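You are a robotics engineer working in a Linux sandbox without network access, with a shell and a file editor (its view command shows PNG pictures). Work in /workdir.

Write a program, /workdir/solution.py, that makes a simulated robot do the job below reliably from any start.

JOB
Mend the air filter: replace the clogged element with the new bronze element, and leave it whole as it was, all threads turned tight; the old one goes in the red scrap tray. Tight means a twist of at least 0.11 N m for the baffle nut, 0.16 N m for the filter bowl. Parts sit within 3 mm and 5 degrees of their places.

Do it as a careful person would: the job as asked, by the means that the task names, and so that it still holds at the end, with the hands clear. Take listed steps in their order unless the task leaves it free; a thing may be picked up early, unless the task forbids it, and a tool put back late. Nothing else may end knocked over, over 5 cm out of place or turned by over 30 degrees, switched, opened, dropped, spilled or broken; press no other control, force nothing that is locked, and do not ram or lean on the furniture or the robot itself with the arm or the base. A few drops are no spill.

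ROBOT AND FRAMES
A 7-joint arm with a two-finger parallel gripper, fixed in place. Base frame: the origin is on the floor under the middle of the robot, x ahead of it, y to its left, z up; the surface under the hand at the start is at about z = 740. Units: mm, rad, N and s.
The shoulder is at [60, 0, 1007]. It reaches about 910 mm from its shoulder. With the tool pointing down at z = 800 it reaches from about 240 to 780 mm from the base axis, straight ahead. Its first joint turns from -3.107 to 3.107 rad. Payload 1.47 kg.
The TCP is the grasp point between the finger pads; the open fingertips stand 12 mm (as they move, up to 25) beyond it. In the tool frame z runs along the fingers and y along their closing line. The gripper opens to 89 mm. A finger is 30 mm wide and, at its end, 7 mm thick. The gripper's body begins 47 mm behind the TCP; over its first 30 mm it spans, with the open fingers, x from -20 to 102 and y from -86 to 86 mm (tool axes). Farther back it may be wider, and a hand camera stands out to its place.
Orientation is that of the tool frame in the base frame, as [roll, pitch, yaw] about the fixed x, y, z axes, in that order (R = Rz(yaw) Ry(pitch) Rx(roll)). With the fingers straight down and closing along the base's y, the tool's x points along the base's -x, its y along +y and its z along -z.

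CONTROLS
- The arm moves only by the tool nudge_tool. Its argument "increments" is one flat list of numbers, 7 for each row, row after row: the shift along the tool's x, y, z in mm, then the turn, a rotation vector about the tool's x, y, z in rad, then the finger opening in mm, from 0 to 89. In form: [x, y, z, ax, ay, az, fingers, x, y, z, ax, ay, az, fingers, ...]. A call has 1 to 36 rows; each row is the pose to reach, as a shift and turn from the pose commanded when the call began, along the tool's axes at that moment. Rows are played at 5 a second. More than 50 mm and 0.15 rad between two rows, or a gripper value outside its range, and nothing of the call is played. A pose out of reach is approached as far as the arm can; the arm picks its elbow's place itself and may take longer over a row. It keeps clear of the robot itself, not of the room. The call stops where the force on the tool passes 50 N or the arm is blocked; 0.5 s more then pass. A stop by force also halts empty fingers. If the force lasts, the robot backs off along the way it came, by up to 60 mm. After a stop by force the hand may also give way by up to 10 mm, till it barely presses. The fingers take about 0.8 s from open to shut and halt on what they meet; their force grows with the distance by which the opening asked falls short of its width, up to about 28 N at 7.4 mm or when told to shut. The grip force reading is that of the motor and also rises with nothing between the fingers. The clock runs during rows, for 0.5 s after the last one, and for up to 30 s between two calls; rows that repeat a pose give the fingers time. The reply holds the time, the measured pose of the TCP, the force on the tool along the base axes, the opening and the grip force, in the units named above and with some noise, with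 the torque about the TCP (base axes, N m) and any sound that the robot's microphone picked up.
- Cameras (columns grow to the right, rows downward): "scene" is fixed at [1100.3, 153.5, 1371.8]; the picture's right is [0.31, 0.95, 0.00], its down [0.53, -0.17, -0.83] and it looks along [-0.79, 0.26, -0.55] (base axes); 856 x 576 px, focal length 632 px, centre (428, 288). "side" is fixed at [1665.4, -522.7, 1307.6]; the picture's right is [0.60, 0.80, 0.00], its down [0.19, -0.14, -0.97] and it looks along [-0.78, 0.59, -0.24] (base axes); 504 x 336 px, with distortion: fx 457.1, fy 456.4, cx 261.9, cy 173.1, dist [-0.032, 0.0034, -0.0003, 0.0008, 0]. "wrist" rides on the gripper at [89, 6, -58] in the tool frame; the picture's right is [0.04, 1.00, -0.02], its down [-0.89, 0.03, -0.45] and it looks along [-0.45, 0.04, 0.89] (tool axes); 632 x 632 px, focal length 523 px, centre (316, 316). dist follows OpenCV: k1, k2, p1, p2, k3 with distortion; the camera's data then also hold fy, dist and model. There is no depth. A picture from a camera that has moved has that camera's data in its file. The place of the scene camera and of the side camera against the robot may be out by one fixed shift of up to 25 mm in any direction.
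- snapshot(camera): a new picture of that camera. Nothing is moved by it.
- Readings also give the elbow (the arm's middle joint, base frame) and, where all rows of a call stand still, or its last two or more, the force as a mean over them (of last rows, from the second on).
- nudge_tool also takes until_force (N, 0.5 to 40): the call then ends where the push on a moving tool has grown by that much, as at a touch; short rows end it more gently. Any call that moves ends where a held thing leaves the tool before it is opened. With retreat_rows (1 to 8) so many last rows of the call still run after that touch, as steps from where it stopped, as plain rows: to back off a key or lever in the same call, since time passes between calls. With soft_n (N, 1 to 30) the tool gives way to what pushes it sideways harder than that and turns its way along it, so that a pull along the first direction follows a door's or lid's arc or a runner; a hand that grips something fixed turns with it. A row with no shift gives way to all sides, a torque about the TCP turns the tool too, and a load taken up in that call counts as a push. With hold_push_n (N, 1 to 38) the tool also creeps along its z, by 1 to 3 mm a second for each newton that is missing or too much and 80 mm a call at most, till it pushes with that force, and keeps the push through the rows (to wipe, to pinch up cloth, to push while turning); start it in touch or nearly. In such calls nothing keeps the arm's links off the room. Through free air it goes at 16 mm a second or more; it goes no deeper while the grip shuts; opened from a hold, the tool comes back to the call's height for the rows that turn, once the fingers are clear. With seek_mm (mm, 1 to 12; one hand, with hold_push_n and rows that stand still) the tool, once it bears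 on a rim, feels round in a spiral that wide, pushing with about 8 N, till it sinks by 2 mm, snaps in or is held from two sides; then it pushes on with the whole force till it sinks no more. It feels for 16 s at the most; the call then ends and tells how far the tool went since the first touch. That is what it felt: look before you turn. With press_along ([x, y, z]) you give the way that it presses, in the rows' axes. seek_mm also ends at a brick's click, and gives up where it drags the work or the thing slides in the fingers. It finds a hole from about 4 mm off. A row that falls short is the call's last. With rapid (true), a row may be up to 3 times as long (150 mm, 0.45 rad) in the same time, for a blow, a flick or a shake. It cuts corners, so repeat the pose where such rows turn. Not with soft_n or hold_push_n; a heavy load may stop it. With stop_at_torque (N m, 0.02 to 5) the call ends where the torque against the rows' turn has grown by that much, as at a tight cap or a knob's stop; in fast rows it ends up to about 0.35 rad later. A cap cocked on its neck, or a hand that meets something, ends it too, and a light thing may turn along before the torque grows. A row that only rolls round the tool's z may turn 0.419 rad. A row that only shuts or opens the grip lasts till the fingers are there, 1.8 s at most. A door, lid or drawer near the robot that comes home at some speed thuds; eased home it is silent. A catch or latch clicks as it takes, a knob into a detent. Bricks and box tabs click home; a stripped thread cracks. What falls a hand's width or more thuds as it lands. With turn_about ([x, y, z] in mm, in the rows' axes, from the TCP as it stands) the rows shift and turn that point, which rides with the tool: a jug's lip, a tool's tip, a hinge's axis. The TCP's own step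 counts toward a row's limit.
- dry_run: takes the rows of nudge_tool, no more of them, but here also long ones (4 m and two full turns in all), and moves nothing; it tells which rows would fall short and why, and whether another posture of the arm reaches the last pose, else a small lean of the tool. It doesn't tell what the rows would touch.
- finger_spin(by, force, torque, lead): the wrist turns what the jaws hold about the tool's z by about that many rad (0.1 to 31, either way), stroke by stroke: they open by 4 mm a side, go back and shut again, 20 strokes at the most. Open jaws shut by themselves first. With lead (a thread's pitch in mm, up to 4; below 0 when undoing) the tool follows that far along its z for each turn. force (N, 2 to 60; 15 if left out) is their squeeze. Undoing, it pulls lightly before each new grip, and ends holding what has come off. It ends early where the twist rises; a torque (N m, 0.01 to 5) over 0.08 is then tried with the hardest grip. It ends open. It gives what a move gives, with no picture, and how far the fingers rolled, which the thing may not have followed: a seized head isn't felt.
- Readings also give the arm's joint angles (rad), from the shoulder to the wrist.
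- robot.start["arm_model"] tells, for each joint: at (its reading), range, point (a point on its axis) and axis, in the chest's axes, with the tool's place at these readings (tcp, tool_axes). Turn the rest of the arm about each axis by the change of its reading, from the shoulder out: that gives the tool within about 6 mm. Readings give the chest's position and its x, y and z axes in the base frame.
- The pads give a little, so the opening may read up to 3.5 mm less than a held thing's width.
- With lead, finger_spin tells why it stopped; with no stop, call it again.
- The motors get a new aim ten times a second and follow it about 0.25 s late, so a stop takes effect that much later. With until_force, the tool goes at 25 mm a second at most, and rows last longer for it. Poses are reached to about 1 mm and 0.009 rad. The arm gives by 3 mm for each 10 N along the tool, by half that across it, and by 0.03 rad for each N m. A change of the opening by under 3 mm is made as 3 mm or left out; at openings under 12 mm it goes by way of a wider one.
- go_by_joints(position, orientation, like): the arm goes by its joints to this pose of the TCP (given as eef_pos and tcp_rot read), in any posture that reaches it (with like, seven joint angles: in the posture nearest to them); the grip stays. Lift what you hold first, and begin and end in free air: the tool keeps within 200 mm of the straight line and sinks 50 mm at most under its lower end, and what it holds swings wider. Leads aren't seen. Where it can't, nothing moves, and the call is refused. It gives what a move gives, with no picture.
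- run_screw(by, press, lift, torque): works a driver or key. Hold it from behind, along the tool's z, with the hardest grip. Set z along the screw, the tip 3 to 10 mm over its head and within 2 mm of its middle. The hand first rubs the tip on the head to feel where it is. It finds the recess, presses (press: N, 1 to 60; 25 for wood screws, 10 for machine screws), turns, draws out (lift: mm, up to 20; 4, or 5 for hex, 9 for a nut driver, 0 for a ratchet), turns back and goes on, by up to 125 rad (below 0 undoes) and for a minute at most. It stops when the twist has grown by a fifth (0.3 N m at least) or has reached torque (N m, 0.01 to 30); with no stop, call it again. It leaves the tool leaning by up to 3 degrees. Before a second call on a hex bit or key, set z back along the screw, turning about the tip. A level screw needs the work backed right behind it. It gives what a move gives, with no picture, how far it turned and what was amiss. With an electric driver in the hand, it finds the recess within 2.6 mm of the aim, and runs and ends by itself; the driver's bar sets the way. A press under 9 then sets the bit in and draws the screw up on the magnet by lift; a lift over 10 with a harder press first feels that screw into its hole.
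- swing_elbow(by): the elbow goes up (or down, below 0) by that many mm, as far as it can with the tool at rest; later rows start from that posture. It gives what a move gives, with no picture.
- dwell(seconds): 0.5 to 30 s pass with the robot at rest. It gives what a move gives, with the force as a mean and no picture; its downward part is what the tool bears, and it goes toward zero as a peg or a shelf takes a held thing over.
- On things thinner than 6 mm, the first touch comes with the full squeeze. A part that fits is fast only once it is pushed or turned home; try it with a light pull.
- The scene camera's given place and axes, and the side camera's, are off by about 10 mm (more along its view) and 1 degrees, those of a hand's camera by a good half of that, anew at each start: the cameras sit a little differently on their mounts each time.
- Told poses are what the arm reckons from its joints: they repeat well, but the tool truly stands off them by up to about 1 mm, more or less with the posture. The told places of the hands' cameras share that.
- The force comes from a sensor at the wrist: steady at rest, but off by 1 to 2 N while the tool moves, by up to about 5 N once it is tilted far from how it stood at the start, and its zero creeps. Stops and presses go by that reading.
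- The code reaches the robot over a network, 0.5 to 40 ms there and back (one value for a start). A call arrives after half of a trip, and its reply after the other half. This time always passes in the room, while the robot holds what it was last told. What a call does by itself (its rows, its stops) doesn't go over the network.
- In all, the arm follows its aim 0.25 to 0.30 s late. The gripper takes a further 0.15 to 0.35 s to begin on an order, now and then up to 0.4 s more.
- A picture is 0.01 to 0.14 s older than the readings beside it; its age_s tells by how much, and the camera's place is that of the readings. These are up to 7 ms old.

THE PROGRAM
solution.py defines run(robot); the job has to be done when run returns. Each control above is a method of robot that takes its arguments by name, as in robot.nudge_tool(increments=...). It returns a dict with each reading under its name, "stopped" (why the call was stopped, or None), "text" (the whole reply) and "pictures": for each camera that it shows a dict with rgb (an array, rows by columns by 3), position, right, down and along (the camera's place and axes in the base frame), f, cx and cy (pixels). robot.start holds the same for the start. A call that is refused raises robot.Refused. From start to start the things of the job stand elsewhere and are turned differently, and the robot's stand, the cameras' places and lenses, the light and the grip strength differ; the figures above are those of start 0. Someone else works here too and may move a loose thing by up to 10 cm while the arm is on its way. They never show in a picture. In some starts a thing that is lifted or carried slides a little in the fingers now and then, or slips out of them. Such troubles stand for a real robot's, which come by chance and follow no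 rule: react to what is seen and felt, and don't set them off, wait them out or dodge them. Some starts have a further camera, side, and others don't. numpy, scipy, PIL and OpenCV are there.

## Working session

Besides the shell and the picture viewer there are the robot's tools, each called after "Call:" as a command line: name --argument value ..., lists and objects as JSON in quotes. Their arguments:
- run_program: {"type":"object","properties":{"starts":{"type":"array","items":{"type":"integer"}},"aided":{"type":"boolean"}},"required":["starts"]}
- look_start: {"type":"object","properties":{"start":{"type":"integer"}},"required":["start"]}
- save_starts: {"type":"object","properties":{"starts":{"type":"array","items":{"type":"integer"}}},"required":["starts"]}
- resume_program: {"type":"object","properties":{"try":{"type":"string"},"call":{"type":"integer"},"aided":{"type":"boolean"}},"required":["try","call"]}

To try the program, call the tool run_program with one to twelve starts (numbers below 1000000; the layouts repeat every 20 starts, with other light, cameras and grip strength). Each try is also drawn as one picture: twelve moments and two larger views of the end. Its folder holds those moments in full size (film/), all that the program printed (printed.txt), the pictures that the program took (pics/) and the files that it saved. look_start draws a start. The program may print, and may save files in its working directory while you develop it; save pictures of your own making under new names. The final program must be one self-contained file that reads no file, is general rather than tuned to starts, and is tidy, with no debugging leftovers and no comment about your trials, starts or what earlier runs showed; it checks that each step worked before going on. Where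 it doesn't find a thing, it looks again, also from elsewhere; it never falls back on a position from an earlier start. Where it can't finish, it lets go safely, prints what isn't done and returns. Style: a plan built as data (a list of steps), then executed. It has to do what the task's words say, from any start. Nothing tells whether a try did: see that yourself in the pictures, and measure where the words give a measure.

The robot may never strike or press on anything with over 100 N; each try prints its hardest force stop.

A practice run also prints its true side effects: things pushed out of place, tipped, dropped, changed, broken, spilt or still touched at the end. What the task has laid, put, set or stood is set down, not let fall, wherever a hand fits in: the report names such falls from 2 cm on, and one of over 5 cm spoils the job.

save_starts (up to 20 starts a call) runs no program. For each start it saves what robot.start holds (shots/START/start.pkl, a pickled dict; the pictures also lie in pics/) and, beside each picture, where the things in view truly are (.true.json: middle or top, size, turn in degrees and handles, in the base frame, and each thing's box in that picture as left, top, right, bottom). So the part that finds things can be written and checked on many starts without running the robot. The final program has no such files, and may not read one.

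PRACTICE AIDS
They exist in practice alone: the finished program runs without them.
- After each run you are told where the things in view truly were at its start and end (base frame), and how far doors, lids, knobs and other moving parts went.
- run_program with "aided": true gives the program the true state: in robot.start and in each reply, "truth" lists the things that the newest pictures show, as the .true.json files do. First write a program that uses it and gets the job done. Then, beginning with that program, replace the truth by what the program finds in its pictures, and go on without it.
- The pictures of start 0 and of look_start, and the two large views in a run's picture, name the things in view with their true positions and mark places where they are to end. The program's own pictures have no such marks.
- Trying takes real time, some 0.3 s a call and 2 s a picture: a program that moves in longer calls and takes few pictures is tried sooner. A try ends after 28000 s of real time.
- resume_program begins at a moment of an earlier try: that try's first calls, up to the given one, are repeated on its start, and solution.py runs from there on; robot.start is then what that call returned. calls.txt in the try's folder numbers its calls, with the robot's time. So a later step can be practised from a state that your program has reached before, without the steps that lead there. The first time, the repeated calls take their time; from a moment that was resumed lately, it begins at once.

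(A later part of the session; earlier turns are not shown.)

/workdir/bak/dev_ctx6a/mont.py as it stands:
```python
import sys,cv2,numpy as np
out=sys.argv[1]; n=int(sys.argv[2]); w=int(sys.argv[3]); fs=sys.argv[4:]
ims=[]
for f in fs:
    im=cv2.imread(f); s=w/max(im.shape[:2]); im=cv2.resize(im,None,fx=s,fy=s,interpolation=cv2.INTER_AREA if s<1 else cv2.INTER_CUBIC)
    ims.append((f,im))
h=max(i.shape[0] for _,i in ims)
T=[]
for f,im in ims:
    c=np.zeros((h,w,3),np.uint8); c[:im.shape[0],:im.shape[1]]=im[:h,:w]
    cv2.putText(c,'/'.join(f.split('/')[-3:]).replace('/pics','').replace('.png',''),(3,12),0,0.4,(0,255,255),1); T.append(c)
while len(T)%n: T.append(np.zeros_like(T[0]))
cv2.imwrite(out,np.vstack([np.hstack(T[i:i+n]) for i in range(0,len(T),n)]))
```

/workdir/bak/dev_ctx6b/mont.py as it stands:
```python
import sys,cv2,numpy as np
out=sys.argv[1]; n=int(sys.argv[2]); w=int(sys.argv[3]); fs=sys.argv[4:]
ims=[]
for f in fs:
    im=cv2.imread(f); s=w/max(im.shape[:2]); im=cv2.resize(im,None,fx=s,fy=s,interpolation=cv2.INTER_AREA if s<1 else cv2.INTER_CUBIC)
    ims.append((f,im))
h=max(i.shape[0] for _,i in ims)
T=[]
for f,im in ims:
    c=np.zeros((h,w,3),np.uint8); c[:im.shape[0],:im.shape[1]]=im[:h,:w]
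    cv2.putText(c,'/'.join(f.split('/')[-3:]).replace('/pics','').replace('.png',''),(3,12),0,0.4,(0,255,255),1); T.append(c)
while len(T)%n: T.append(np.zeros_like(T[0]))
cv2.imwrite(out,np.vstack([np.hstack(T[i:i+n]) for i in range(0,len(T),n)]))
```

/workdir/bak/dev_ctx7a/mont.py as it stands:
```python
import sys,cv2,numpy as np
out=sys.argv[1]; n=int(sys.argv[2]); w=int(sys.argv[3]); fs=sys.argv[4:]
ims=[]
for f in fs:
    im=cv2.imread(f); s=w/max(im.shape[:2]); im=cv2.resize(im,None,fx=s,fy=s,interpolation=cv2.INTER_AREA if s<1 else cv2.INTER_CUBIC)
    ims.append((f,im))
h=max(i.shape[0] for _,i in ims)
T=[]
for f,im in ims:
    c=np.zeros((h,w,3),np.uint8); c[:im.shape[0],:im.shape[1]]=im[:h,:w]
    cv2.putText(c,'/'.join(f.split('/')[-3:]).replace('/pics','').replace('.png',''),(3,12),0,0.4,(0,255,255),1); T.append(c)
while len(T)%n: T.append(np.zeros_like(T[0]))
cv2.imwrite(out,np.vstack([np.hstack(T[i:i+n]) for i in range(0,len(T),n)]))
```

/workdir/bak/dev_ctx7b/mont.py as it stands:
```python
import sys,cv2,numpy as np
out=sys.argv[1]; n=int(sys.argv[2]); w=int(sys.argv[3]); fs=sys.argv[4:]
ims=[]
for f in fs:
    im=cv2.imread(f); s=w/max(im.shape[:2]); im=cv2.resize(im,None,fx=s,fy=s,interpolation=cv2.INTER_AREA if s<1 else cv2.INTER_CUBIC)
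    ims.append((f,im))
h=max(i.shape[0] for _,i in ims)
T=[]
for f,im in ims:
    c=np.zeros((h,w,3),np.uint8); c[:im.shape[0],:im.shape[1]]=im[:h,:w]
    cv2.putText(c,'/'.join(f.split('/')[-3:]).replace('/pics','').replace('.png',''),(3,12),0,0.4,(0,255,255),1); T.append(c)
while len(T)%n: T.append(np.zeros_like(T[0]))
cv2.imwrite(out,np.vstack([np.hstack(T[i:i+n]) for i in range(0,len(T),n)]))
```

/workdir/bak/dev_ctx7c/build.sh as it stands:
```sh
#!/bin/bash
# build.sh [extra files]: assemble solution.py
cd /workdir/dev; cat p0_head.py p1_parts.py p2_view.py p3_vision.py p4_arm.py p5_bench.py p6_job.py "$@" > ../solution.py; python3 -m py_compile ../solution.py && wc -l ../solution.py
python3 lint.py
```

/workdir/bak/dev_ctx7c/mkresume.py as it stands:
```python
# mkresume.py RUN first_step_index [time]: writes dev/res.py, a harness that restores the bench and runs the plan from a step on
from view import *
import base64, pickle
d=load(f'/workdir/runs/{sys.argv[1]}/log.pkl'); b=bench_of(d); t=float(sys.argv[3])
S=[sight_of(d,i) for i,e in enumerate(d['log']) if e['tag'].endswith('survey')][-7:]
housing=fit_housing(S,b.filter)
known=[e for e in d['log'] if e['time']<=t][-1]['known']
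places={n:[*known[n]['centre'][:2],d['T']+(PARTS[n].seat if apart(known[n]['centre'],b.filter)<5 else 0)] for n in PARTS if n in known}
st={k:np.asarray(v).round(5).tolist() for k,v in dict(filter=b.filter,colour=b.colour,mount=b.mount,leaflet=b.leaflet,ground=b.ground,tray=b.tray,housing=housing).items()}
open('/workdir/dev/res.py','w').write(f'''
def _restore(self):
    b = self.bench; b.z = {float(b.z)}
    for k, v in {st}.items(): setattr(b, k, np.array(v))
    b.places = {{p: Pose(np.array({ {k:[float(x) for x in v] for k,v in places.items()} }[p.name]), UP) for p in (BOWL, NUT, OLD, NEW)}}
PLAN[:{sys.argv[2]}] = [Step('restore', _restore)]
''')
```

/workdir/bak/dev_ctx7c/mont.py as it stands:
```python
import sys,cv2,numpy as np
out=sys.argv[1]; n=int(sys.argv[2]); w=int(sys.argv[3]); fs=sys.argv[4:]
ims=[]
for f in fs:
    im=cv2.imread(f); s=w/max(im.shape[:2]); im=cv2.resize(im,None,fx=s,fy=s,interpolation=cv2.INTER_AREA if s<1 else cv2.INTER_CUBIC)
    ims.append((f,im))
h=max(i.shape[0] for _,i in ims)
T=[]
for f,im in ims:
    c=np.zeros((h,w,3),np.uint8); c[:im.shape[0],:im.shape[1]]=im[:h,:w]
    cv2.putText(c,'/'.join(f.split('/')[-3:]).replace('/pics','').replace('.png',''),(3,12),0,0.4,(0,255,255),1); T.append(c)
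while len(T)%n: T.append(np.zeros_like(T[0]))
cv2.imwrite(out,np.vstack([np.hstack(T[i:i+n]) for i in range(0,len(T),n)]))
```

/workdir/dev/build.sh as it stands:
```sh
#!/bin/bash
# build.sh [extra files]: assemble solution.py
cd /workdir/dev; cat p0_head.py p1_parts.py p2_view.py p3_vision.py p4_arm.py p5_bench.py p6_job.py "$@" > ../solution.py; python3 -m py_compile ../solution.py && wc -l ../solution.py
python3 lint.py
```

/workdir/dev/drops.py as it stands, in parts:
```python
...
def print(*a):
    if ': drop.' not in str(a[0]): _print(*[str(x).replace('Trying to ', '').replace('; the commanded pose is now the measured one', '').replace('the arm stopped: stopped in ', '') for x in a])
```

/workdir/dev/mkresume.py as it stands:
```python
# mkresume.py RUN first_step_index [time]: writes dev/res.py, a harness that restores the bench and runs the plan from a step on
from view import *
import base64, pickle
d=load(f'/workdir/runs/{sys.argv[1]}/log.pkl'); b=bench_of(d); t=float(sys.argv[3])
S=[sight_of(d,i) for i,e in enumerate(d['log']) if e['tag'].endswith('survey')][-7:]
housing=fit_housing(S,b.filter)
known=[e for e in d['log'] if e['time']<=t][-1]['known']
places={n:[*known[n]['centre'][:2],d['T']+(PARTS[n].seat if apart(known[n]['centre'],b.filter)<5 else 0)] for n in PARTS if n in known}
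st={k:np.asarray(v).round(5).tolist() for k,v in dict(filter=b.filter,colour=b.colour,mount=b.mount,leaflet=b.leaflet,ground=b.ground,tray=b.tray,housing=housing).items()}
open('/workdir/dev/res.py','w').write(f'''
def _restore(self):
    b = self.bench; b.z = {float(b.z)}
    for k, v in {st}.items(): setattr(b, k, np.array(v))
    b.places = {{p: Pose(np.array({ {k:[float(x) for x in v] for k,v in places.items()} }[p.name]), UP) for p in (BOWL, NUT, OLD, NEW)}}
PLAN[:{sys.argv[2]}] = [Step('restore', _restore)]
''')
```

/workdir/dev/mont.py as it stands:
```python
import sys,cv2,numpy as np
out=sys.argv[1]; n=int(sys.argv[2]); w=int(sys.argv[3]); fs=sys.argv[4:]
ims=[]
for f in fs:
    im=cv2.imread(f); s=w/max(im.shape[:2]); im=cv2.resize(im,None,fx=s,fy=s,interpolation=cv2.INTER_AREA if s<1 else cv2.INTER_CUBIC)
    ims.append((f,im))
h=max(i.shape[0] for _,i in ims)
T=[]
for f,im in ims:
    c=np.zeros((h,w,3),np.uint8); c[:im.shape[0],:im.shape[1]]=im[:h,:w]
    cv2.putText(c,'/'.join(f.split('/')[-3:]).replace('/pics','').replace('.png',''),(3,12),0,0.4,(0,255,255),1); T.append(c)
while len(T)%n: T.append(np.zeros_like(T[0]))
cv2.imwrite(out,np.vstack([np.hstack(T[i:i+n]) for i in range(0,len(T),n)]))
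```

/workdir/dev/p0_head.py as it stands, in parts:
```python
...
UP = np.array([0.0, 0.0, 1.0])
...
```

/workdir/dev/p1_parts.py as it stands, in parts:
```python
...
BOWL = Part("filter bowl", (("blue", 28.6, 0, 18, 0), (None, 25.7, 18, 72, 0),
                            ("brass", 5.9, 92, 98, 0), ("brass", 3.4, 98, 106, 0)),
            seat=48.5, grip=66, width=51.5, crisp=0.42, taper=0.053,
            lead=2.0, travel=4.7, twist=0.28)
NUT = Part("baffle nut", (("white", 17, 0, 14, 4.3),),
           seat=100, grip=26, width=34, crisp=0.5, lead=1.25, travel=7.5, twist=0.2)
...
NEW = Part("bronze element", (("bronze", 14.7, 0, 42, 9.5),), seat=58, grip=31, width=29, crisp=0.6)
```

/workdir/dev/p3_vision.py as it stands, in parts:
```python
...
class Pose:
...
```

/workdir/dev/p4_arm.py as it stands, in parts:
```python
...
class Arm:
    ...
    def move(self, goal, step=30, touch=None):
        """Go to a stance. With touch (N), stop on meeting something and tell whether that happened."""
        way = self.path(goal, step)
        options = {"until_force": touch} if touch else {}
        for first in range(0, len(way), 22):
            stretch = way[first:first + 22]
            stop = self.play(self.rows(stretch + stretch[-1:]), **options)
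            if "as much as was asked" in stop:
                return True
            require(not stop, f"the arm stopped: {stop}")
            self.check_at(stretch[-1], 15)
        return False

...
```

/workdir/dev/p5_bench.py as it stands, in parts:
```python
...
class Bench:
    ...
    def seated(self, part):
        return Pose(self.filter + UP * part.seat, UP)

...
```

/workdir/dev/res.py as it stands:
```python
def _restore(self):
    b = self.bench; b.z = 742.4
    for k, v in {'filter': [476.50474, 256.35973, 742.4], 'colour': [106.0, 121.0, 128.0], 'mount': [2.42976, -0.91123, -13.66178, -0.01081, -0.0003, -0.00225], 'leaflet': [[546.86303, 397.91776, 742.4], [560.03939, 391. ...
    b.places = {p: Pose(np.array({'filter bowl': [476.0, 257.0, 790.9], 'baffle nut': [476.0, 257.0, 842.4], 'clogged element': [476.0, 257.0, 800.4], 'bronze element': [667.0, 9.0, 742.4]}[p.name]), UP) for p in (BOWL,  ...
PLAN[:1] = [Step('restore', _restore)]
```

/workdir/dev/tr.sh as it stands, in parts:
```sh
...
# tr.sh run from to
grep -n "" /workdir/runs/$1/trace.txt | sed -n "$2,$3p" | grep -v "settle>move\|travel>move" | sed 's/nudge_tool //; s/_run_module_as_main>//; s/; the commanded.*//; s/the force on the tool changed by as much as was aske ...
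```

View /workdir/m521.png

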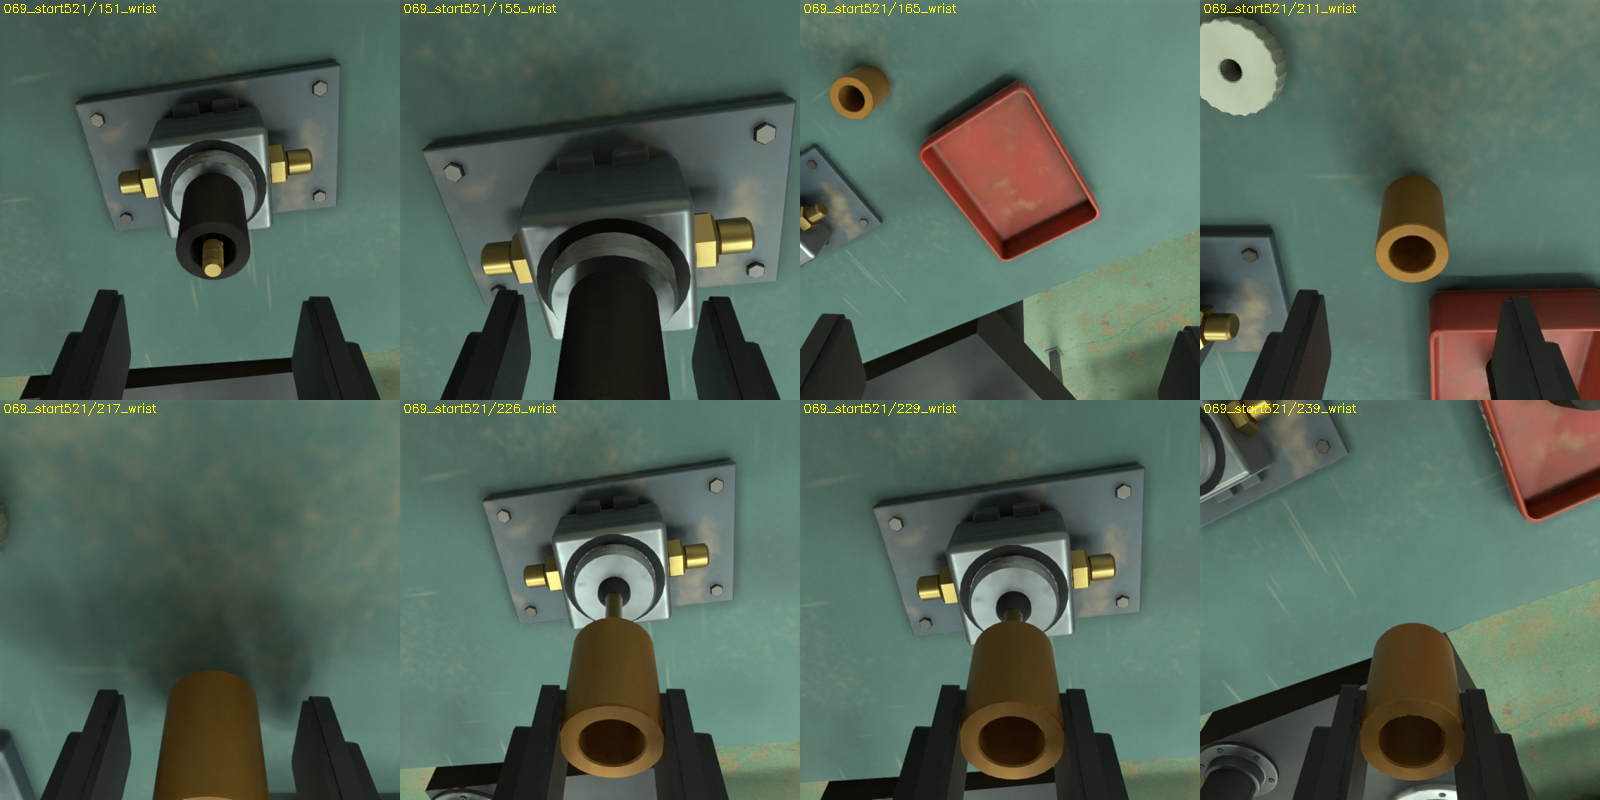

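Call:
run_program --starts '[524,525,526,527,528,529,530,531]' --aided false

```text
start 524: the program ran to its end; ended at 898 s after 340 calls; force stops 0; side effects: none; picture: runs/070_start524/film.png
truly, at the start (base frame, mm): bronze element middle [532.0, 439.0, 769.0], turned -64.0 degrees; baffle nut middle [145.0, 515.0, 856.0], turned -174.0 degrees; filter bowl middle [145.0, 515.0, 849.0], turned 52.0 degrees; clogged element middle [145.0, 515.0, 827.0], turned 8.0 degrees; red scrap tray top [356.0, 612.0, 752.0], turned -142.0 degrees
truly, at the end (base frame, mm): bronze element middle [146.0, 516.0, 827.0], turned -28.0 degrees; baffle nut middle [145.0, 515.0, 855.0], turned -102.0 degrees; filter bowl middle [145.0, 515.0, 849.0], turned -43.0 degrees; clogged element middle [357.0, 611.0, 773.0], turned 10.0 degrees; red scrap tray top [356.0, 612.0, 752.0], turned -142.0 degrees; scrap tray middle [356.0, 612.0, 763.0], turned -142.0 degrees; filter leaflet middle [162.0, 842.0, 881.0], turned 9.0 degrees
The filter is mended.

start 525: the program ran to its end; ended at 912 s after 305 calls; force stops 0; side effects: none; picture: runs/070_start525/film.png
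truly, at the start (base frame, mm): bronze element middle [408.0, -256.0, 751.0], turned -7.0 degrees; baffle nut middle [461.0, -35.0, 837.0], turned -76.0 degrees; filter bowl middle [461.0, -35.0, 831.0], turned -76.0 degrees; clogged element middle [461.0, -35.0, 809.0], turned -76.0 degrees; red scrap tray top [591.0, -314.0, 734.0], turned 119.0 degrees
truly, at the end (base frame, mm): bronze element middle [462.0, -35.0, 809.0], turned 24.0 degrees; baffle nut middle [461.0, -35.0, 837.0], turned -6.0 degrees; filter bowl middle [461.0, -35.0, 831.0], turned 10.0 degrees; clogged element middle [590.0, -312.0, 755.0], turned -80.0 degrees; red scrap tray top [591.0, -314.0, 734.0], turned 119.0 degrees; scrap tray middle [591.0, -314.0, 745.0], turned 119.0 degrees; yellow hose plug middle [751.0, -605.0, 738.0], turned 22.0 degrees; filter leaflet middle [761.0, 21.0, 863.0], turned -67.0 degrees; green hose plug middle [818.0, -656.0, 738.0], turned 57.0 degrees
The filter is mended.

start 526: the program ran to its end; ended at 916 s after 338 calls; force stops 0; side effects: none; picture: runs/070_start526/film.png
truly, at the start (base frame, mm): bronze element middle [314.0, 486.0, 768.0], turned -156.0 degrees; baffle nut middle [212.0, 471.0, 854.0], turned -7.0 degrees; filter bowl middle [212.0, 471.0, 849.0], turned 87.0 degrees; clogged element middle [212.0, 471.0, 826.0], turned -7.0 degrees; red scrap tray top [484.0, 438.0, 751.0], turned 53.0 degrees
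truly, at the end (base frame, mm): bronze element middle [213.0, 472.0, 826.0], turned -88.0 degrees; baffle nut middle [212.0, 471.0, 854.0], turned 62.0 degrees; filter bowl middle [212.0, 471.0, 848.0], turned -6.0 degrees; clogged element middle [485.0, 437.0, 772.0], turned -22.0 degrees; red scrap tray top [484.0, 438.0, 751.0], turned 53.0 degrees; scrap tray middle [484.0, 438.0, 762.0], turned 53.0 degrees; filter leaflet middle [254.0, 721.0, 880.0], turned 5.0 degrees
The filter is mended.

start 527: the program ran to its end; ended at 789 s after 435 calls; force stops 0; side effects: none; picture: runs/070_start527/film.png
truly, at the start (base frame, mm): bronze element middle [189.0, 540.0, 767.0], turned 128.0 degrees; baffle nut middle [143.0, 466.0, 855.0], turned -37.0 degrees; filter bowl middle [143.0, 466.0, 848.0], turned 114.0 degrees; clogged element middle [143.0, 466.0, 825.0], turned 1.0 degrees; red scrap tray top [421.0, 537.0, 750.0], turned 46.0 degrees
truly, at the end (base frame, mm): bronze element middle [143.0, 467.0, 825.0], turned 55.0 degrees; baffle nut middle [343.0, 551.0, 764.0], turned -164.0 degrees; filter bowl middle [290.0, 383.0, 799.0], turned 175.0 degrees; clogged element middle [421.0, 536.0, 771.0], turned -22.0 degrees; red scrap tray top [421.0, 537.0, 750.0], turned 46.0 degrees; scrap tray middle [421.0, 537.0, 761.0], turned 46.0 degrees; filter leaflet middle [217.0, 774.0, 879.0], turned 4.0 degrees
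Trying to seat the bronze element: the bronze element has moved.
Trying to screw the baffle nut on tight: the arm stopped: stopped in row 5: the held thing left the tool; the commanded pose is now the measured one.
Trying to screw the baffle nut on tight: the fingers missed the baffle nut.
Trying to screw the baffle nut on tight: the fingers missed the baffle nut.
Trying to screw the baffle nut on tight: the fingers missed the baffle nut.
Trying to screw the baffle nut on tight: the fingers missed the baffle nut.
Trying to screw the baffle nut on tight: the fingers missed the baffle nut.
Trying to screw the baffle nut on tight: the fingers missed the baffle nut.
Trying to screw the baffle nut on tight: the fingers missed the baffle nut.
Trying to screw the baffle nut on tight: the fingers missed the baffle nut.
Trying to screw the baffle nut on tight: the fingers missed the baffle nut.
Not done: screw the baffle nut on tight; screw the filter bowl on tight; see that the clogged element is still in the tray; take the hand clear

start 528: the program ran to its end; ended at 842 s after 308 calls; force stops 0; side effects: none; picture: runs/070_start528/film.png
truly, at the start (base frame, mm): bronze element middle [426.0, -129.0, 763.0], turned 30.0 degrees; baffle nut middle [436.0, 28.0, 850.0], turned 71.0 degrees; filter bowl middle [436.0, 28.0, 845.0], turned -151.0 degrees; clogged element middle [436.0, 28.0, 821.0], turned -77.0 degrees; red scrap tray top [393.0, -308.0, 746.0], turned -67.0 degrees; scrap tray middle [393.0, -308.0, 757.0], turned -67.0 degrees
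truly, at the end (base frame, mm): bronze element middle [437.0, 28.0, 821.0], turned 72.0 degrees; baffle nut middle [436.0, 28.0, 849.0], turned -143.0 degrees; filter bowl middle [436.0, 28.0, 843.0], turned -64.0 degrees; clogged element middle [392.0, -307.0, 767.0], turned -112.0 degrees; red scrap tray top [393.0, -308.0, 746.0], turned -67.0 degrees; scrap tray middle [393.0, -308.0, 757.0], turned -67.0 degrees; blue hose plug middle [659.0, -552.0, 750.0], turned 19.0 degrees
Trying to screw the baffle nut on tight: the arm stopped: stopped in row 5: the held thing left the tool; the commanded pose is now the measured one.
The filter is mended.

start 529: the program ran to its end; ended at 873 s after 336 calls; force stops 0; side effects: none; picture: runs/070_start529/film.png
truly, at the start (base frame, mm): bronze element middle [285.0, 308.0, 765.0], turned 116.0 degrees; baffle nut middle [263.0, 437.0, 853.0], turned -144.0 degrees; filter bowl middle [263.0, 437.0, 847.0], turned -137.0 degrees; clogged element middle [263.0, 437.0, 823.0], turned -13.0 degrees; red scrap tray top [437.0, 295.0, 748.0], turned -93.0 degrees; scrap tray middle [437.0, 295.0, 759.0], turned -93.0 degrees
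truly, at the end (base frame, mm): bronze element middle [263.0, 438.0, 823.0], turned -141.0 degrees; baffle nut middle [263.0, 437.0, 851.0], turned -81.0 degrees; filter bowl middle [263.0, 437.0, 845.0], turned 127.0 degrees; clogged element middle [435.0, 294.0, 769.0], turned -40.0 degrees; red scrap tray top [437.0, 295.0, 748.0], turned -93.0 degrees; scrap tray middle [437.0, 295.0, 759.0], turned -93.0 degrees; filter leaflet middle [418.0, 657.0, 877.0], turned -15.0 degrees
The filter is mended.

start 530: the program ran to its end; ended at 913 s after 321 calls; force stops 0; side effects: none; picture: runs/070_start530/film.png
truly, at the start (base frame, mm): bronze element middle [667.0, 9.0, 763.0], turned -137.0 degrees; baffle nut middle [476.0, 257.0, 849.0], turned -36.0 degrees; filter bowl middle [476.0, 257.0, 845.0], turned -102.0 degrees; clogged element middle [476.0, 257.0, 821.0], turned -36.0 degrees; red scrap tray top [641.0, 149.0, 746.0], turned 25.0 degrees; scrap tray middle [641.0, 149.0, 757.0], turned 25.0 degrees
truly, at the end (base frame, mm): bronze element middle [477.0, 257.0, 821.0], turned -73.0 degrees; baffle nut middle [476.0, 257.0, 849.0], turned 19.0 degrees; filter bowl middle [476.0, 257.0, 844.0], turned 103.0 degrees; clogged element middle [642.0, 148.0, 767.0], turned -43.0 degrees; red scrap tray top [641.0, 149.0, 746.0], turned 25.0 degrees; scrap tray middle [641.0, 149.0, 757.0], turned 25.0 degrees; filter leaflet middle [780.0, 381.0, 875.0], turned -27.0 degrees
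The filter is mended.

start 531: the program ran to its end; ended at 954 s after 389 calls; force stops 0; side effects: none; picture: runs/070_start531/film.png
truly, at the start (base frame, mm): bronze element middle [654.0, 233.0, 762.0], turned 105.0 degrees; baffle nut middle [296.0, 420.0, 850.0], turned 158.0 degrees; filter bowl middle [296.0, 420.0, 844.0], turned -119.0 degrees; clogged element middle [296.0, 420.0, 820.0], turned -6.0 degrees; red scrap tray top [551.0, 482.0, 745.0], turned 170.0 degrees
truly, at the end (base frame, mm): bronze element middle [296.0, 420.0, 820.0], turned 144.0 degrees; baffle nut middle [296.0, 420.0, 848.0], turned -135.0 degrees; filter bowl middle [296.0, 420.0, 842.0], turned 147.0 degrees; clogged element middle [552.0, 482.0, 766.0], turned -13.0 degrees; red scrap tray top [551.0, 482.0, 745.0], turned 170.0 degrees; scrap tray middle [551.0, 482.0, 756.0], turned 170.0 degrees; filter leaflet middle [445.0, 712.0, 874.0], turned 5.0 degrees; blue hose plug middle [916.0, 432.0, 749.0], turned 43.0 degrees
Trying to put the clogged element in the scrap tray: the arm stopped: stopped in row 16: the held thing left the tool; the commanded pose is now the measured one.
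The filter is mended.
```

```bash
cd /workdir; P=runs/070_start527/pics; ls $P | grep png | tail -42 | tr '\n' ' '; python3 dev/mont.py /workdir/m527.png 4 400 $(ls $P/*wrist.png | tail -36 | head -12)
```

```text
224_wrist.png 229_wrist.png 233_wrist.png 243_wrist.png 253_wrist.png 259_wrist.png 265_wrist.png 270_wrist.png 274_wrist.png 285_wrist.png 288_wrist.png 292_wrist.png 295_wrist.png 299_wrist.png 304_wrist.png 307_wrist.png 310_wrist.png 314_wrist.png 318_wrist.png 324_wrist.png 330_wrist.png 331_scene.png 335_wrist.png 338_wrist.png 341_wrist.png 345_wrist.png 356_wrist.png 360_wrist.png 370_wrist.png 374_wrist.png 385_wrist.png 389_wrist.png 399_wrist.png 405_wrist.png 417_wrist.png 421_wrist.png 431_wrist.png 435_wrist.png 446_wrist.png 452_wrist.png 462_wrist.png 466_wrist.png 
```

View /workdir/m527.png

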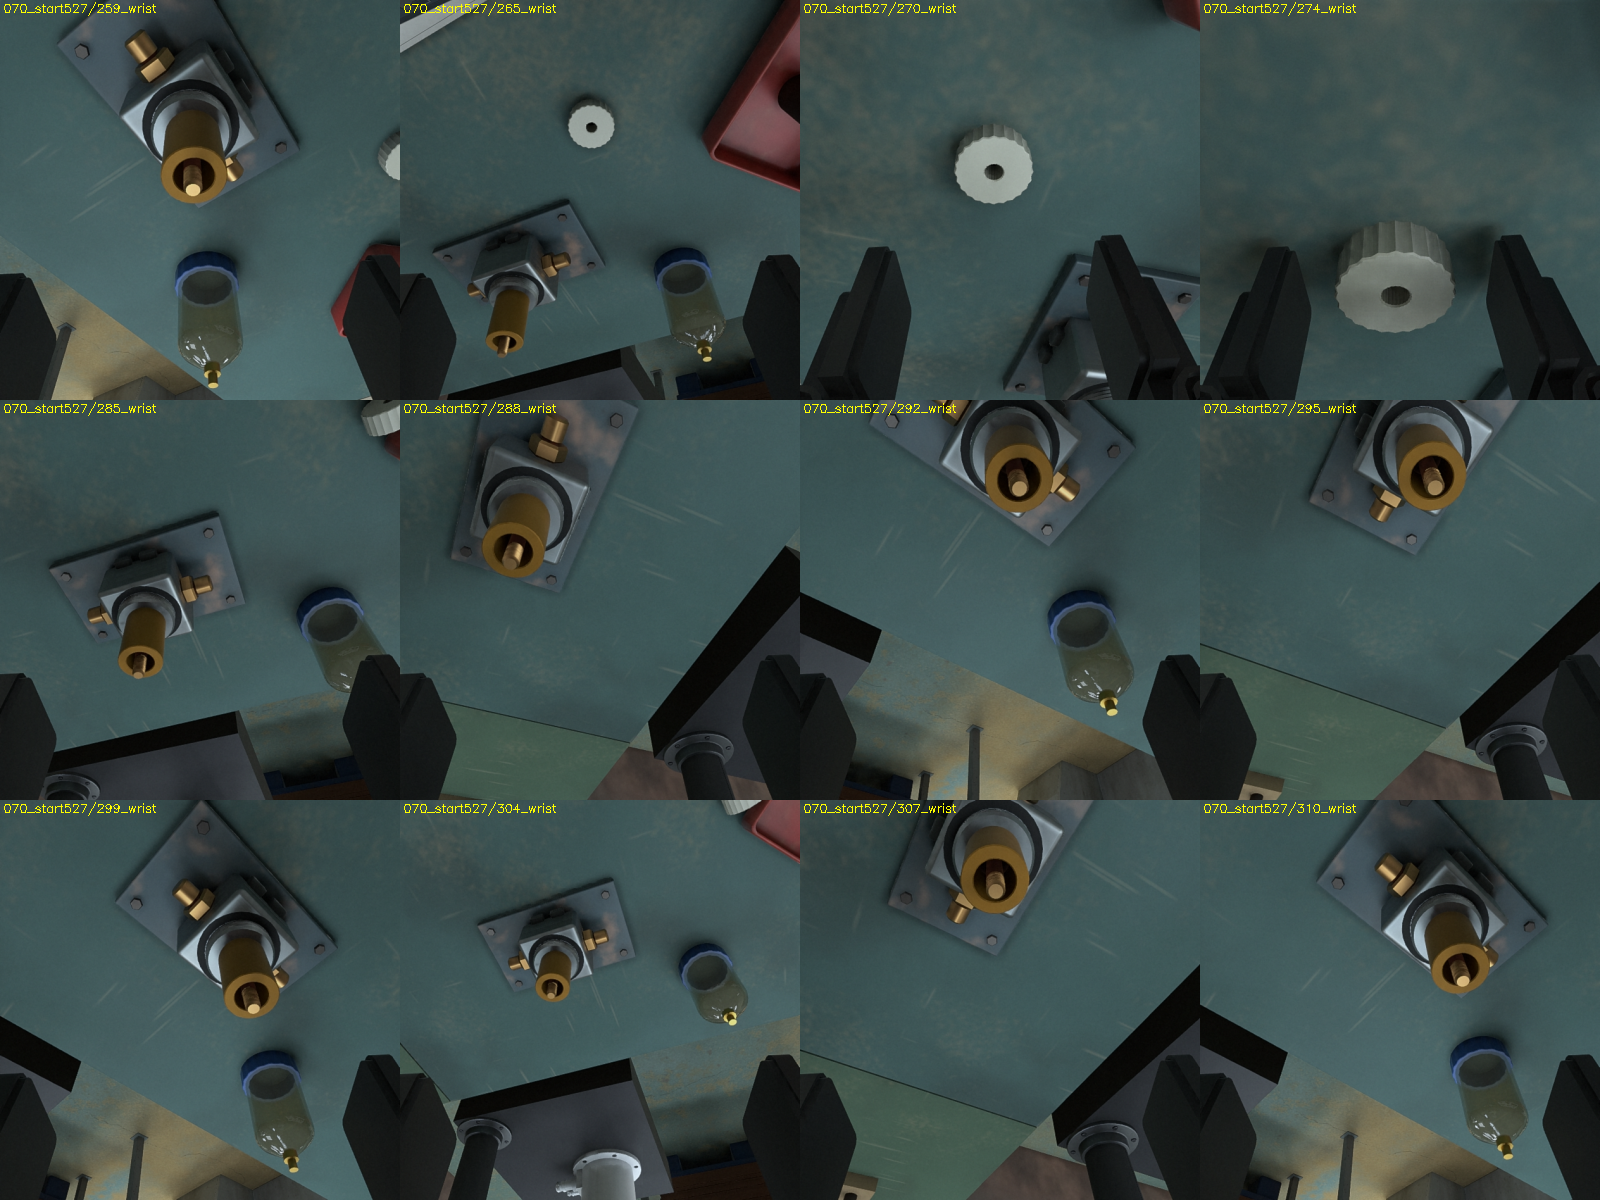

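View /workdir/runs/070_start527/film.png

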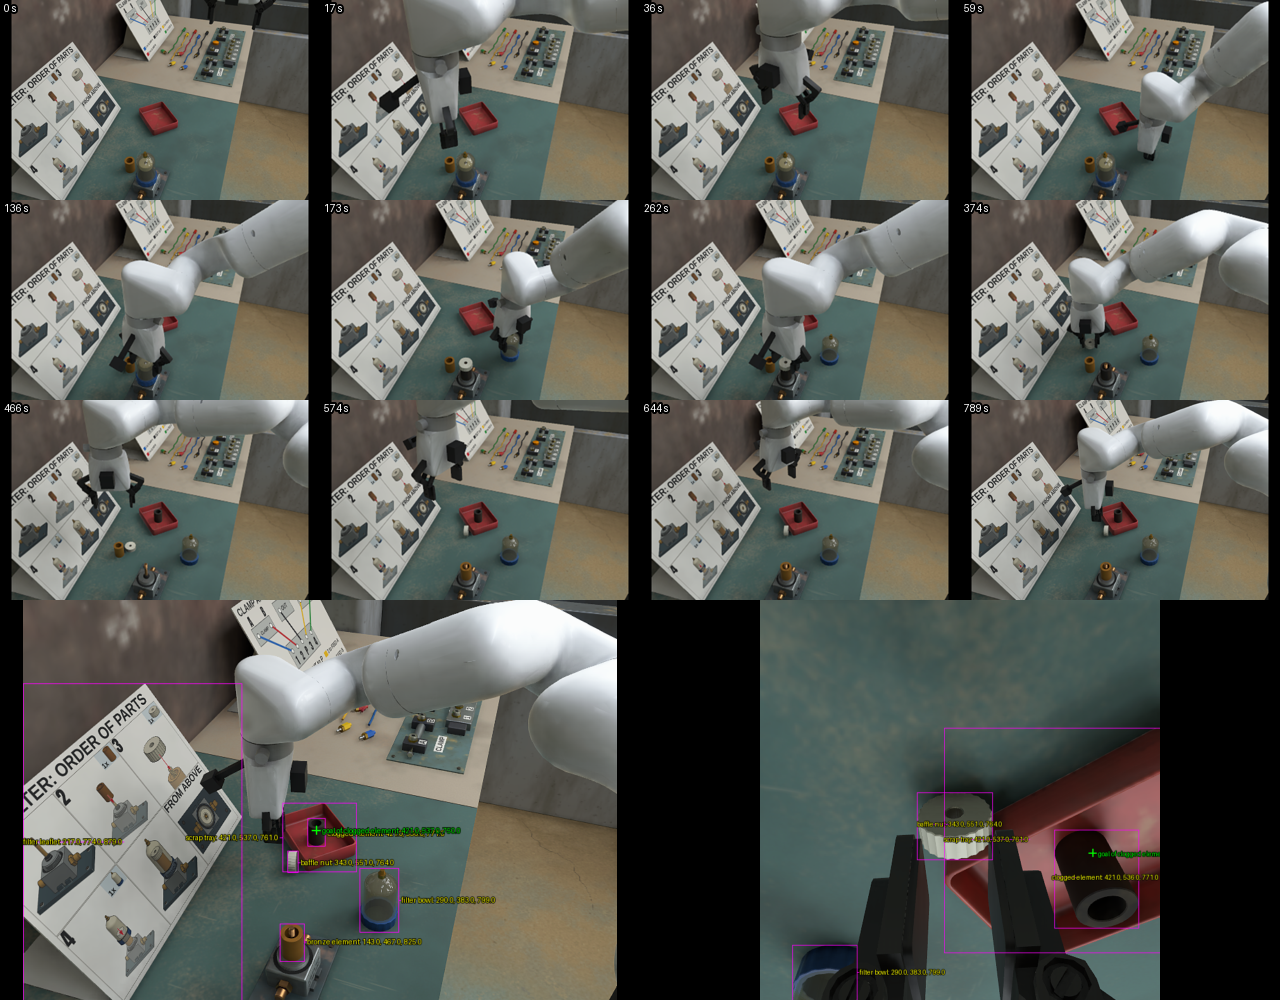

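```bash
cd /workdir && P=runs/070_start527/pics; python3 dev/mont.py /workdir/m527b.png 4 400 $P/335_wrist.png $P/338_wrist.png $P/341_wrist.png $P/345_wrist.png $P/356_wrist.png $P/360_wrist.png $P/462_wrist.png $P/466_wrist.png; sed -n 305,345p runs/070_start527/calls.txt | tr '\n' ';'; dev/build.sh debug.py
```

```text
305 622.4 s snapshot;306 626.0 s nudge_tool;307 626.9 s nudge_tool;308 627.0 s snapshot;309 627.4 s dry_run;310 628.6 s nudge_tool;311 630.1 s nudge_tool;312 630.1 s snapshot;313 631.2 s nudge_tool;314 634.2 s nudge_tool;315 635.1 s nudge_tool;316 636.6 s nudge_tool;317 638.0 s nudge_tool;318 639.7 s nudge_tool;319 641.3 s nudge_tool;320 643.2 s nudge_tool;321 644.1 s nudge_tool;322 644.2 s snapshot;323 644.6 s dry_run;324 646.6 s nudge_tool;325 648.1 s nudge_tool;326 648.2 s snapshot;327 649.2 s nudge_tool;328 652.2 s nudge_tool;329 653.1 s nudge_tool;330 654.5 s nudge_tool;331 655.8 s nudge_tool;332 657.6 s nudge_tool;333 659.3 s nudge_tool;334 661.2 s nudge_tool;335 662.1 s nudge_tool;336 662.2 s snapshot;337 662.6 s dry_run;338 664.6 s nudge_tool;339 666.1 s nudge_tool;340 666.1 s snapshot;341 667.2 s nudge_tool;342 670.2 s nudge_tool;343 671.1 s nudge_tool;344 673.0 s nudge_tool;345 674.3 s nudge_tool;1427 ../solution.py
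```

View /workdir/m527b.png

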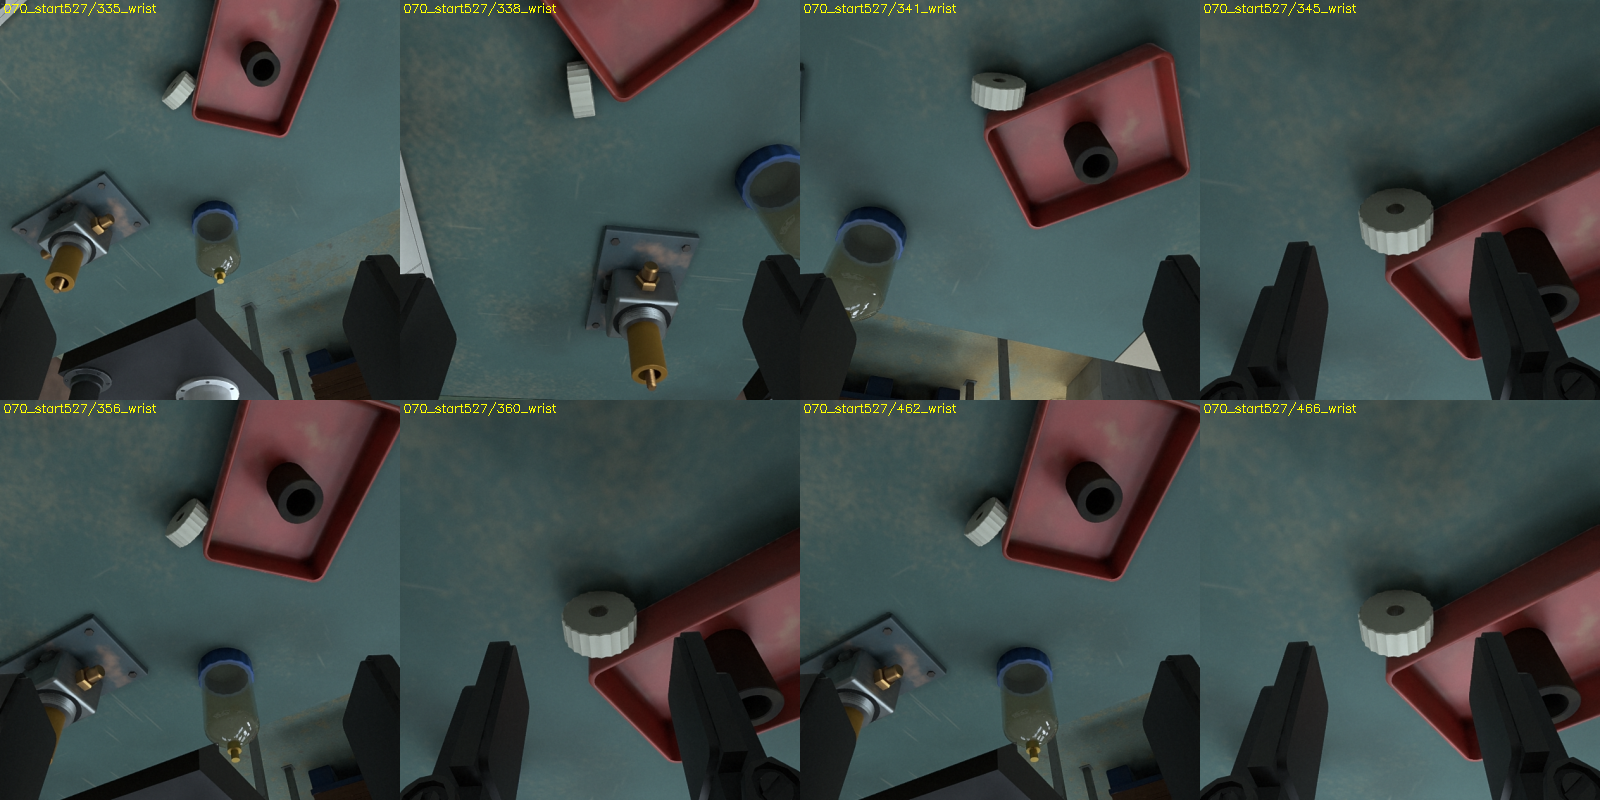

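Call:
run_program --starts '[527]' --aided true

```text
start 527: the program ran to its end; ended at 867 s after 330 calls; force stops 0; side effects: none; picture: runs/071_start527/film.png
truly, at the start (base frame, mm): bronze element middle [189.0, 540.0, 767.0], turned 128.0 degrees; baffle nut middle [143.0, 466.0, 855.0], turned -37.0 degrees; filter bowl middle [143.0, 466.0, 848.0], turned 114.0 degrees; clogged element middle [143.0, 466.0, 825.0], turned 1.0 degrees; red scrap tray top [421.0, 537.0, 750.0], turned 46.0 degrees
truly, at the end (base frame, mm): bronze element middle [143.0, 467.0, 825.0], turned 145.0 degrees; baffle nut middle [143.0, 466.0, 853.0], turned -161.0 degrees; filter bowl middle [143.0, 466.0, 848.0], turned 21.0 degrees; clogged element middle [421.0, 536.0, 771.0], turned -34.0 degrees; red scrap tray top [421.0, 537.0, 750.0], turned 46.0 degrees; scrap tray middle [421.0, 537.0, 761.0], turned 46.0 degrees; filter leaflet middle [217.0, 774.0, 879.0], turned 4.0 degrees; blue hose plug middle [795.0, 552.0, 754.0], turned 49.0 degrees; yellow hose plug middle [809.0, 614.0, 754.0], turned 56.0 degrees
   in hand baffle nut [ 0.4  0.1 -6.4] tilt 0 t 373.6
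The filter is mended.
filter err [-0.3  0.1] z err 0.7 time 867.0 pics 42
```

```bash
cd /workdir && grep -n "check_seat" runs/071_start527/trace.txt | head -3 | cut -c1-120; cd dev; python3 mkresume.py 071_start527 5 500; python3 - <<'E'
s=open('res.py').read()
i=s.index('b.places')
print(s[i:i+400])
s=s.replace("PLAN[:5]", "    b.places[NUT] = Pose(np.array([343., 551., b.z]), UP); b.places[BOWL] = Pose(np.array([290., 383., b.z]), UP); b.places[NEW] = b.seated(NEW)\nATTEMPTS = 2\nPLAN[:5]")
open('res.py','w').write(s)
E
cp res.py res527.py; ./build.sh debug.py res527.py
```

```text
265:490.9 nudge_tool check_seat>travel>move  [142.8 466.6 179.7] w 88.8 0.0 F [0.7, 0.2, 0.5] Tz 0.0 j [ 1.   0.1  0.4 -
266:491.7 swing_elbow check_seat>travel>raise_elbow {'by': 200} [142.8 466.5 179.7] w 88.8 0.1 F [0.6, 0.0, 0.4] Tz 0.0 
268:   picture 26 wrist mount>check_seat
b.places = {p: Pose(np.array({'filter bowl': [290.0, 384.0, 746.6999999999999], 'baffle nut': [264.0, 574.0, 746.6999999999999], 'clogged element': [421.0, 536.0, 746.6999999999999], 'bronze element': [143.0, 467.0, 804.6999999999999]}[p.name]), UP) for p in (BOWL, NUT, OLD, NEW)}
PLAN[:5] = [Step('restore', _restore)]

1435 ../solution.py
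```

Call:
resume_program --try "070_start527" --call 307 --aided true

```text
start 527: the program ran to its end; ended at 676 s after 39 calls; force stops 0; side effects: none; picture: runs/072_start527/film.png
truly, at the start (base frame, mm): bronze element middle [189.0, 540.0, 767.0], turned 128.0 degrees; baffle nut middle [143.0, 466.0, 855.0], turned -37.0 degrees; filter bowl middle [143.0, 466.0, 848.0], turned 114.0 degrees; clogged element middle [143.0, 466.0, 825.0], turned 1.0 degrees; red scrap tray top [421.0, 537.0, 750.0], turned 46.0 degrees
truly, at the end (base frame, mm): bronze element middle [143.0, 467.0, 825.0], turned 55.0 degrees; baffle nut middle [343.0, 551.0, 764.0], turned -164.0 degrees; filter bowl middle [290.0, 383.0, 799.0], turned 175.0 degrees; clogged element middle [421.0, 536.0, 771.0], turned -22.0 degrees; red scrap tray top [421.0, 537.0, 750.0], turned 46.0 degrees; scrap tray middle [421.0, 537.0, 761.0], turned 46.0 degrees; filter leaflet middle [217.0, 774.0, 879.0], turned 4.0 degrees
Trying to screw the baffle nut on tight: the fingers missed the baffle nut.
Trying to screw the baffle nut on tight: the fingers missed the baffle nut.
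Not done: screw the baffle nut on tight; screw the filter bowl on tight; see that the clogged element is still in the tray; take the hand clear
filter err [-147.3   83.1] z err -57.3 time 676.0 pics 6
```

```bash
cd /workdir && grep -v "   fit" runs/072_start527/trace.txt | sed 's/nudge_tool //; s/; the commanded.*//; s/the force on the tool changed by as much as was asked/TOUCH/; s/until_force/uf/; s/ j \[.*\] ln/ ln/' | cut -c1-170 | tail -28; grep "fit.*baffle" runs/072_start527/trace.txt | tail -4 | cut -c1-200
```

```text
641.4 travel>settle>move  [339.5 540.9 200.1] w 88.8 0.0 F [0.6, -0.9, 0.8] Tz 0.0 ln0.0  
   picture 2 wrist set_aside>locate>examine
643.1 pick>travel>move  [335.  574.9 200.2] w 47.1 0.0 F [0.9, -0.5, 0.4] Tz 0.0 ln-0.0  
644.6 travel>settle>move  [335.5 576.7  97. ] w 47.1 0.1 F [0.3, -0.4, 0.6] Tz 0.0 ln-0.0  
645.6 travel>settle>move  [336.  575.6  97. ] w 47.1 0.0 F [0.6, -0.4, 0.9] Tz 0.0 ln-0.0  
   picture 3 wrist mount>take>pick
646.7 pick>settle>move  [335.9 575.4  77.1] w 47.1 0.0 F [0.8, -0.5, 0.7] Tz 0.0 ln0.0  
649.4 take>pick>move {'uf': 6} [336.3 575.4  27.7] w 47.1 0.0 F [0.7, -0.7, 0.6] Tz 0.0 ln0.0  
650.4 pick>settle>move  [335.8 575.5  26.6] w 47.1 0.1 F [0.6, -0.4, 0.7] Tz 0.0 ln-0.0  
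652.1 take>pick>set_fingers  [335.6 575.9  27. ] w 0.0 22.5 F [0.4, -0.5, 0.7] Tz 0.0 ln-0.0  
653.5 withdraw>let_go>set_fingers  [335.6 575.9  27. ] w 20.0 0.1 F [0.4, -0.6, 0.7] Tz 0.0 ln-0.0  
655.2 withdraw>let_go>move  [335.1 576.   97.5] w 20.0 0.1 F [0.5, -0.7, 0.4] Tz 0.0 ln-0.0  
656.8 locate>travel>move  [335.6 575.5 215.2] w 88.8 0.0 F [0.4, -0.3, 0.8] Tz 0.0 ln0.0  
658.7 locate>travel>move  [358.5 570.2 214.8] w 88.8 0.0 F [0.8, -0.6, 0.9] Tz 0.0 ln0.0  
659.6 travel>settle>move  [356.9 570.9 214.8] w 88.8 0.1 F [0.9, -0.5, 0.7] Tz 0.0 ln-0.0  
660.6 travel>settle>move  [359.2 569.8 215.2] w 88.8 0.1 F [0.9, -0.3, 0.7] Tz 0.0 ln-0.0  
661.5 travel>settle>move  [357.7 570.2 215. ] w 88.8 0.1 F [0.8, -0.5, 0.9] Tz 0.0 ln-0.0  
   picture 4 wrist mount>set_aside>locate
664.0 pick>travel>move  [335.4 575.9 214.6] w 46.5 0.0 F [0.5, -0.6, 0.5] Tz 0.0 ln0.0  
665.6 travel>settle>move  [335.1 575.2  96.9] w 46.5 0.1 F [0.8, -0.3, 0.8] Tz 0.0 ln-0.0  
666.5 travel>settle>move  [336.2 575.4  97.1] w 46.5 0.0 F [0.8, -0.5, 0.6] Tz 0.0 ln-0.0  
   picture 5 wrist mount>take>pick
667.6 pick>settle>move  [335.8 576.6  77.4] w 46.5 0.1 F [0.7, -0.5, 0.5] Tz 0.0 ln0.0  
670.6 take>pick>move {'uf': 6} [337.1 576.1  27.6] w 46.5 0.0 F [0.8, -0.8, 0.7] Tz 0.0 ln0.0  
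671.5 pick>settle>move  [336.  575.7  26.9] w 46.5 0.0 F [0.6, -0.6, 0.4] Tz 0.0 ln-0.0  
672.9 take>pick>set_fingers  [336.  575.8  27. ] w 0.0 22.9 F [0.6, -0.2, 0.7] Tz 0.0 ln-0.0  
674.2 withdraw>let_go>set_fingers  [336.  575.8  27. ] w 20.0 0.2 F [0.7, -0.5, 0.7] Tz 0.0 ln-0.0  
676.0 withdraw>let_go>move  [336.4 576.   96.9] w 20.0 0.1 F [0.8, -0.5, 0.7] Tz 0.0 ln-0.0  
   fit ['pick', 'refit'] baffle nut 1 [344.8 543.8 764.7] tilt 90 score 0.92 2 err [-0.  -0.4  0.7] 90
   fit ['best_of', 'refit'] baffle nut 1 [343.8 543.8 764.7] tilt 90 score 1.14 2 err [-0.9 -0.4  0.7] 90
   fit ['refit', 'fit_standing'] baffle nut 1 [135.5 463.7 850.5] tilt 0 score 0.18 0 err [-207.5  -87.3   93.5] 90
   fit ['pick', 'refit'] baffle nut 1 [344.4 544.1 764.7] tilt 90 score 0.91 2 err [-0.4 -0.1  0.7] 90
```

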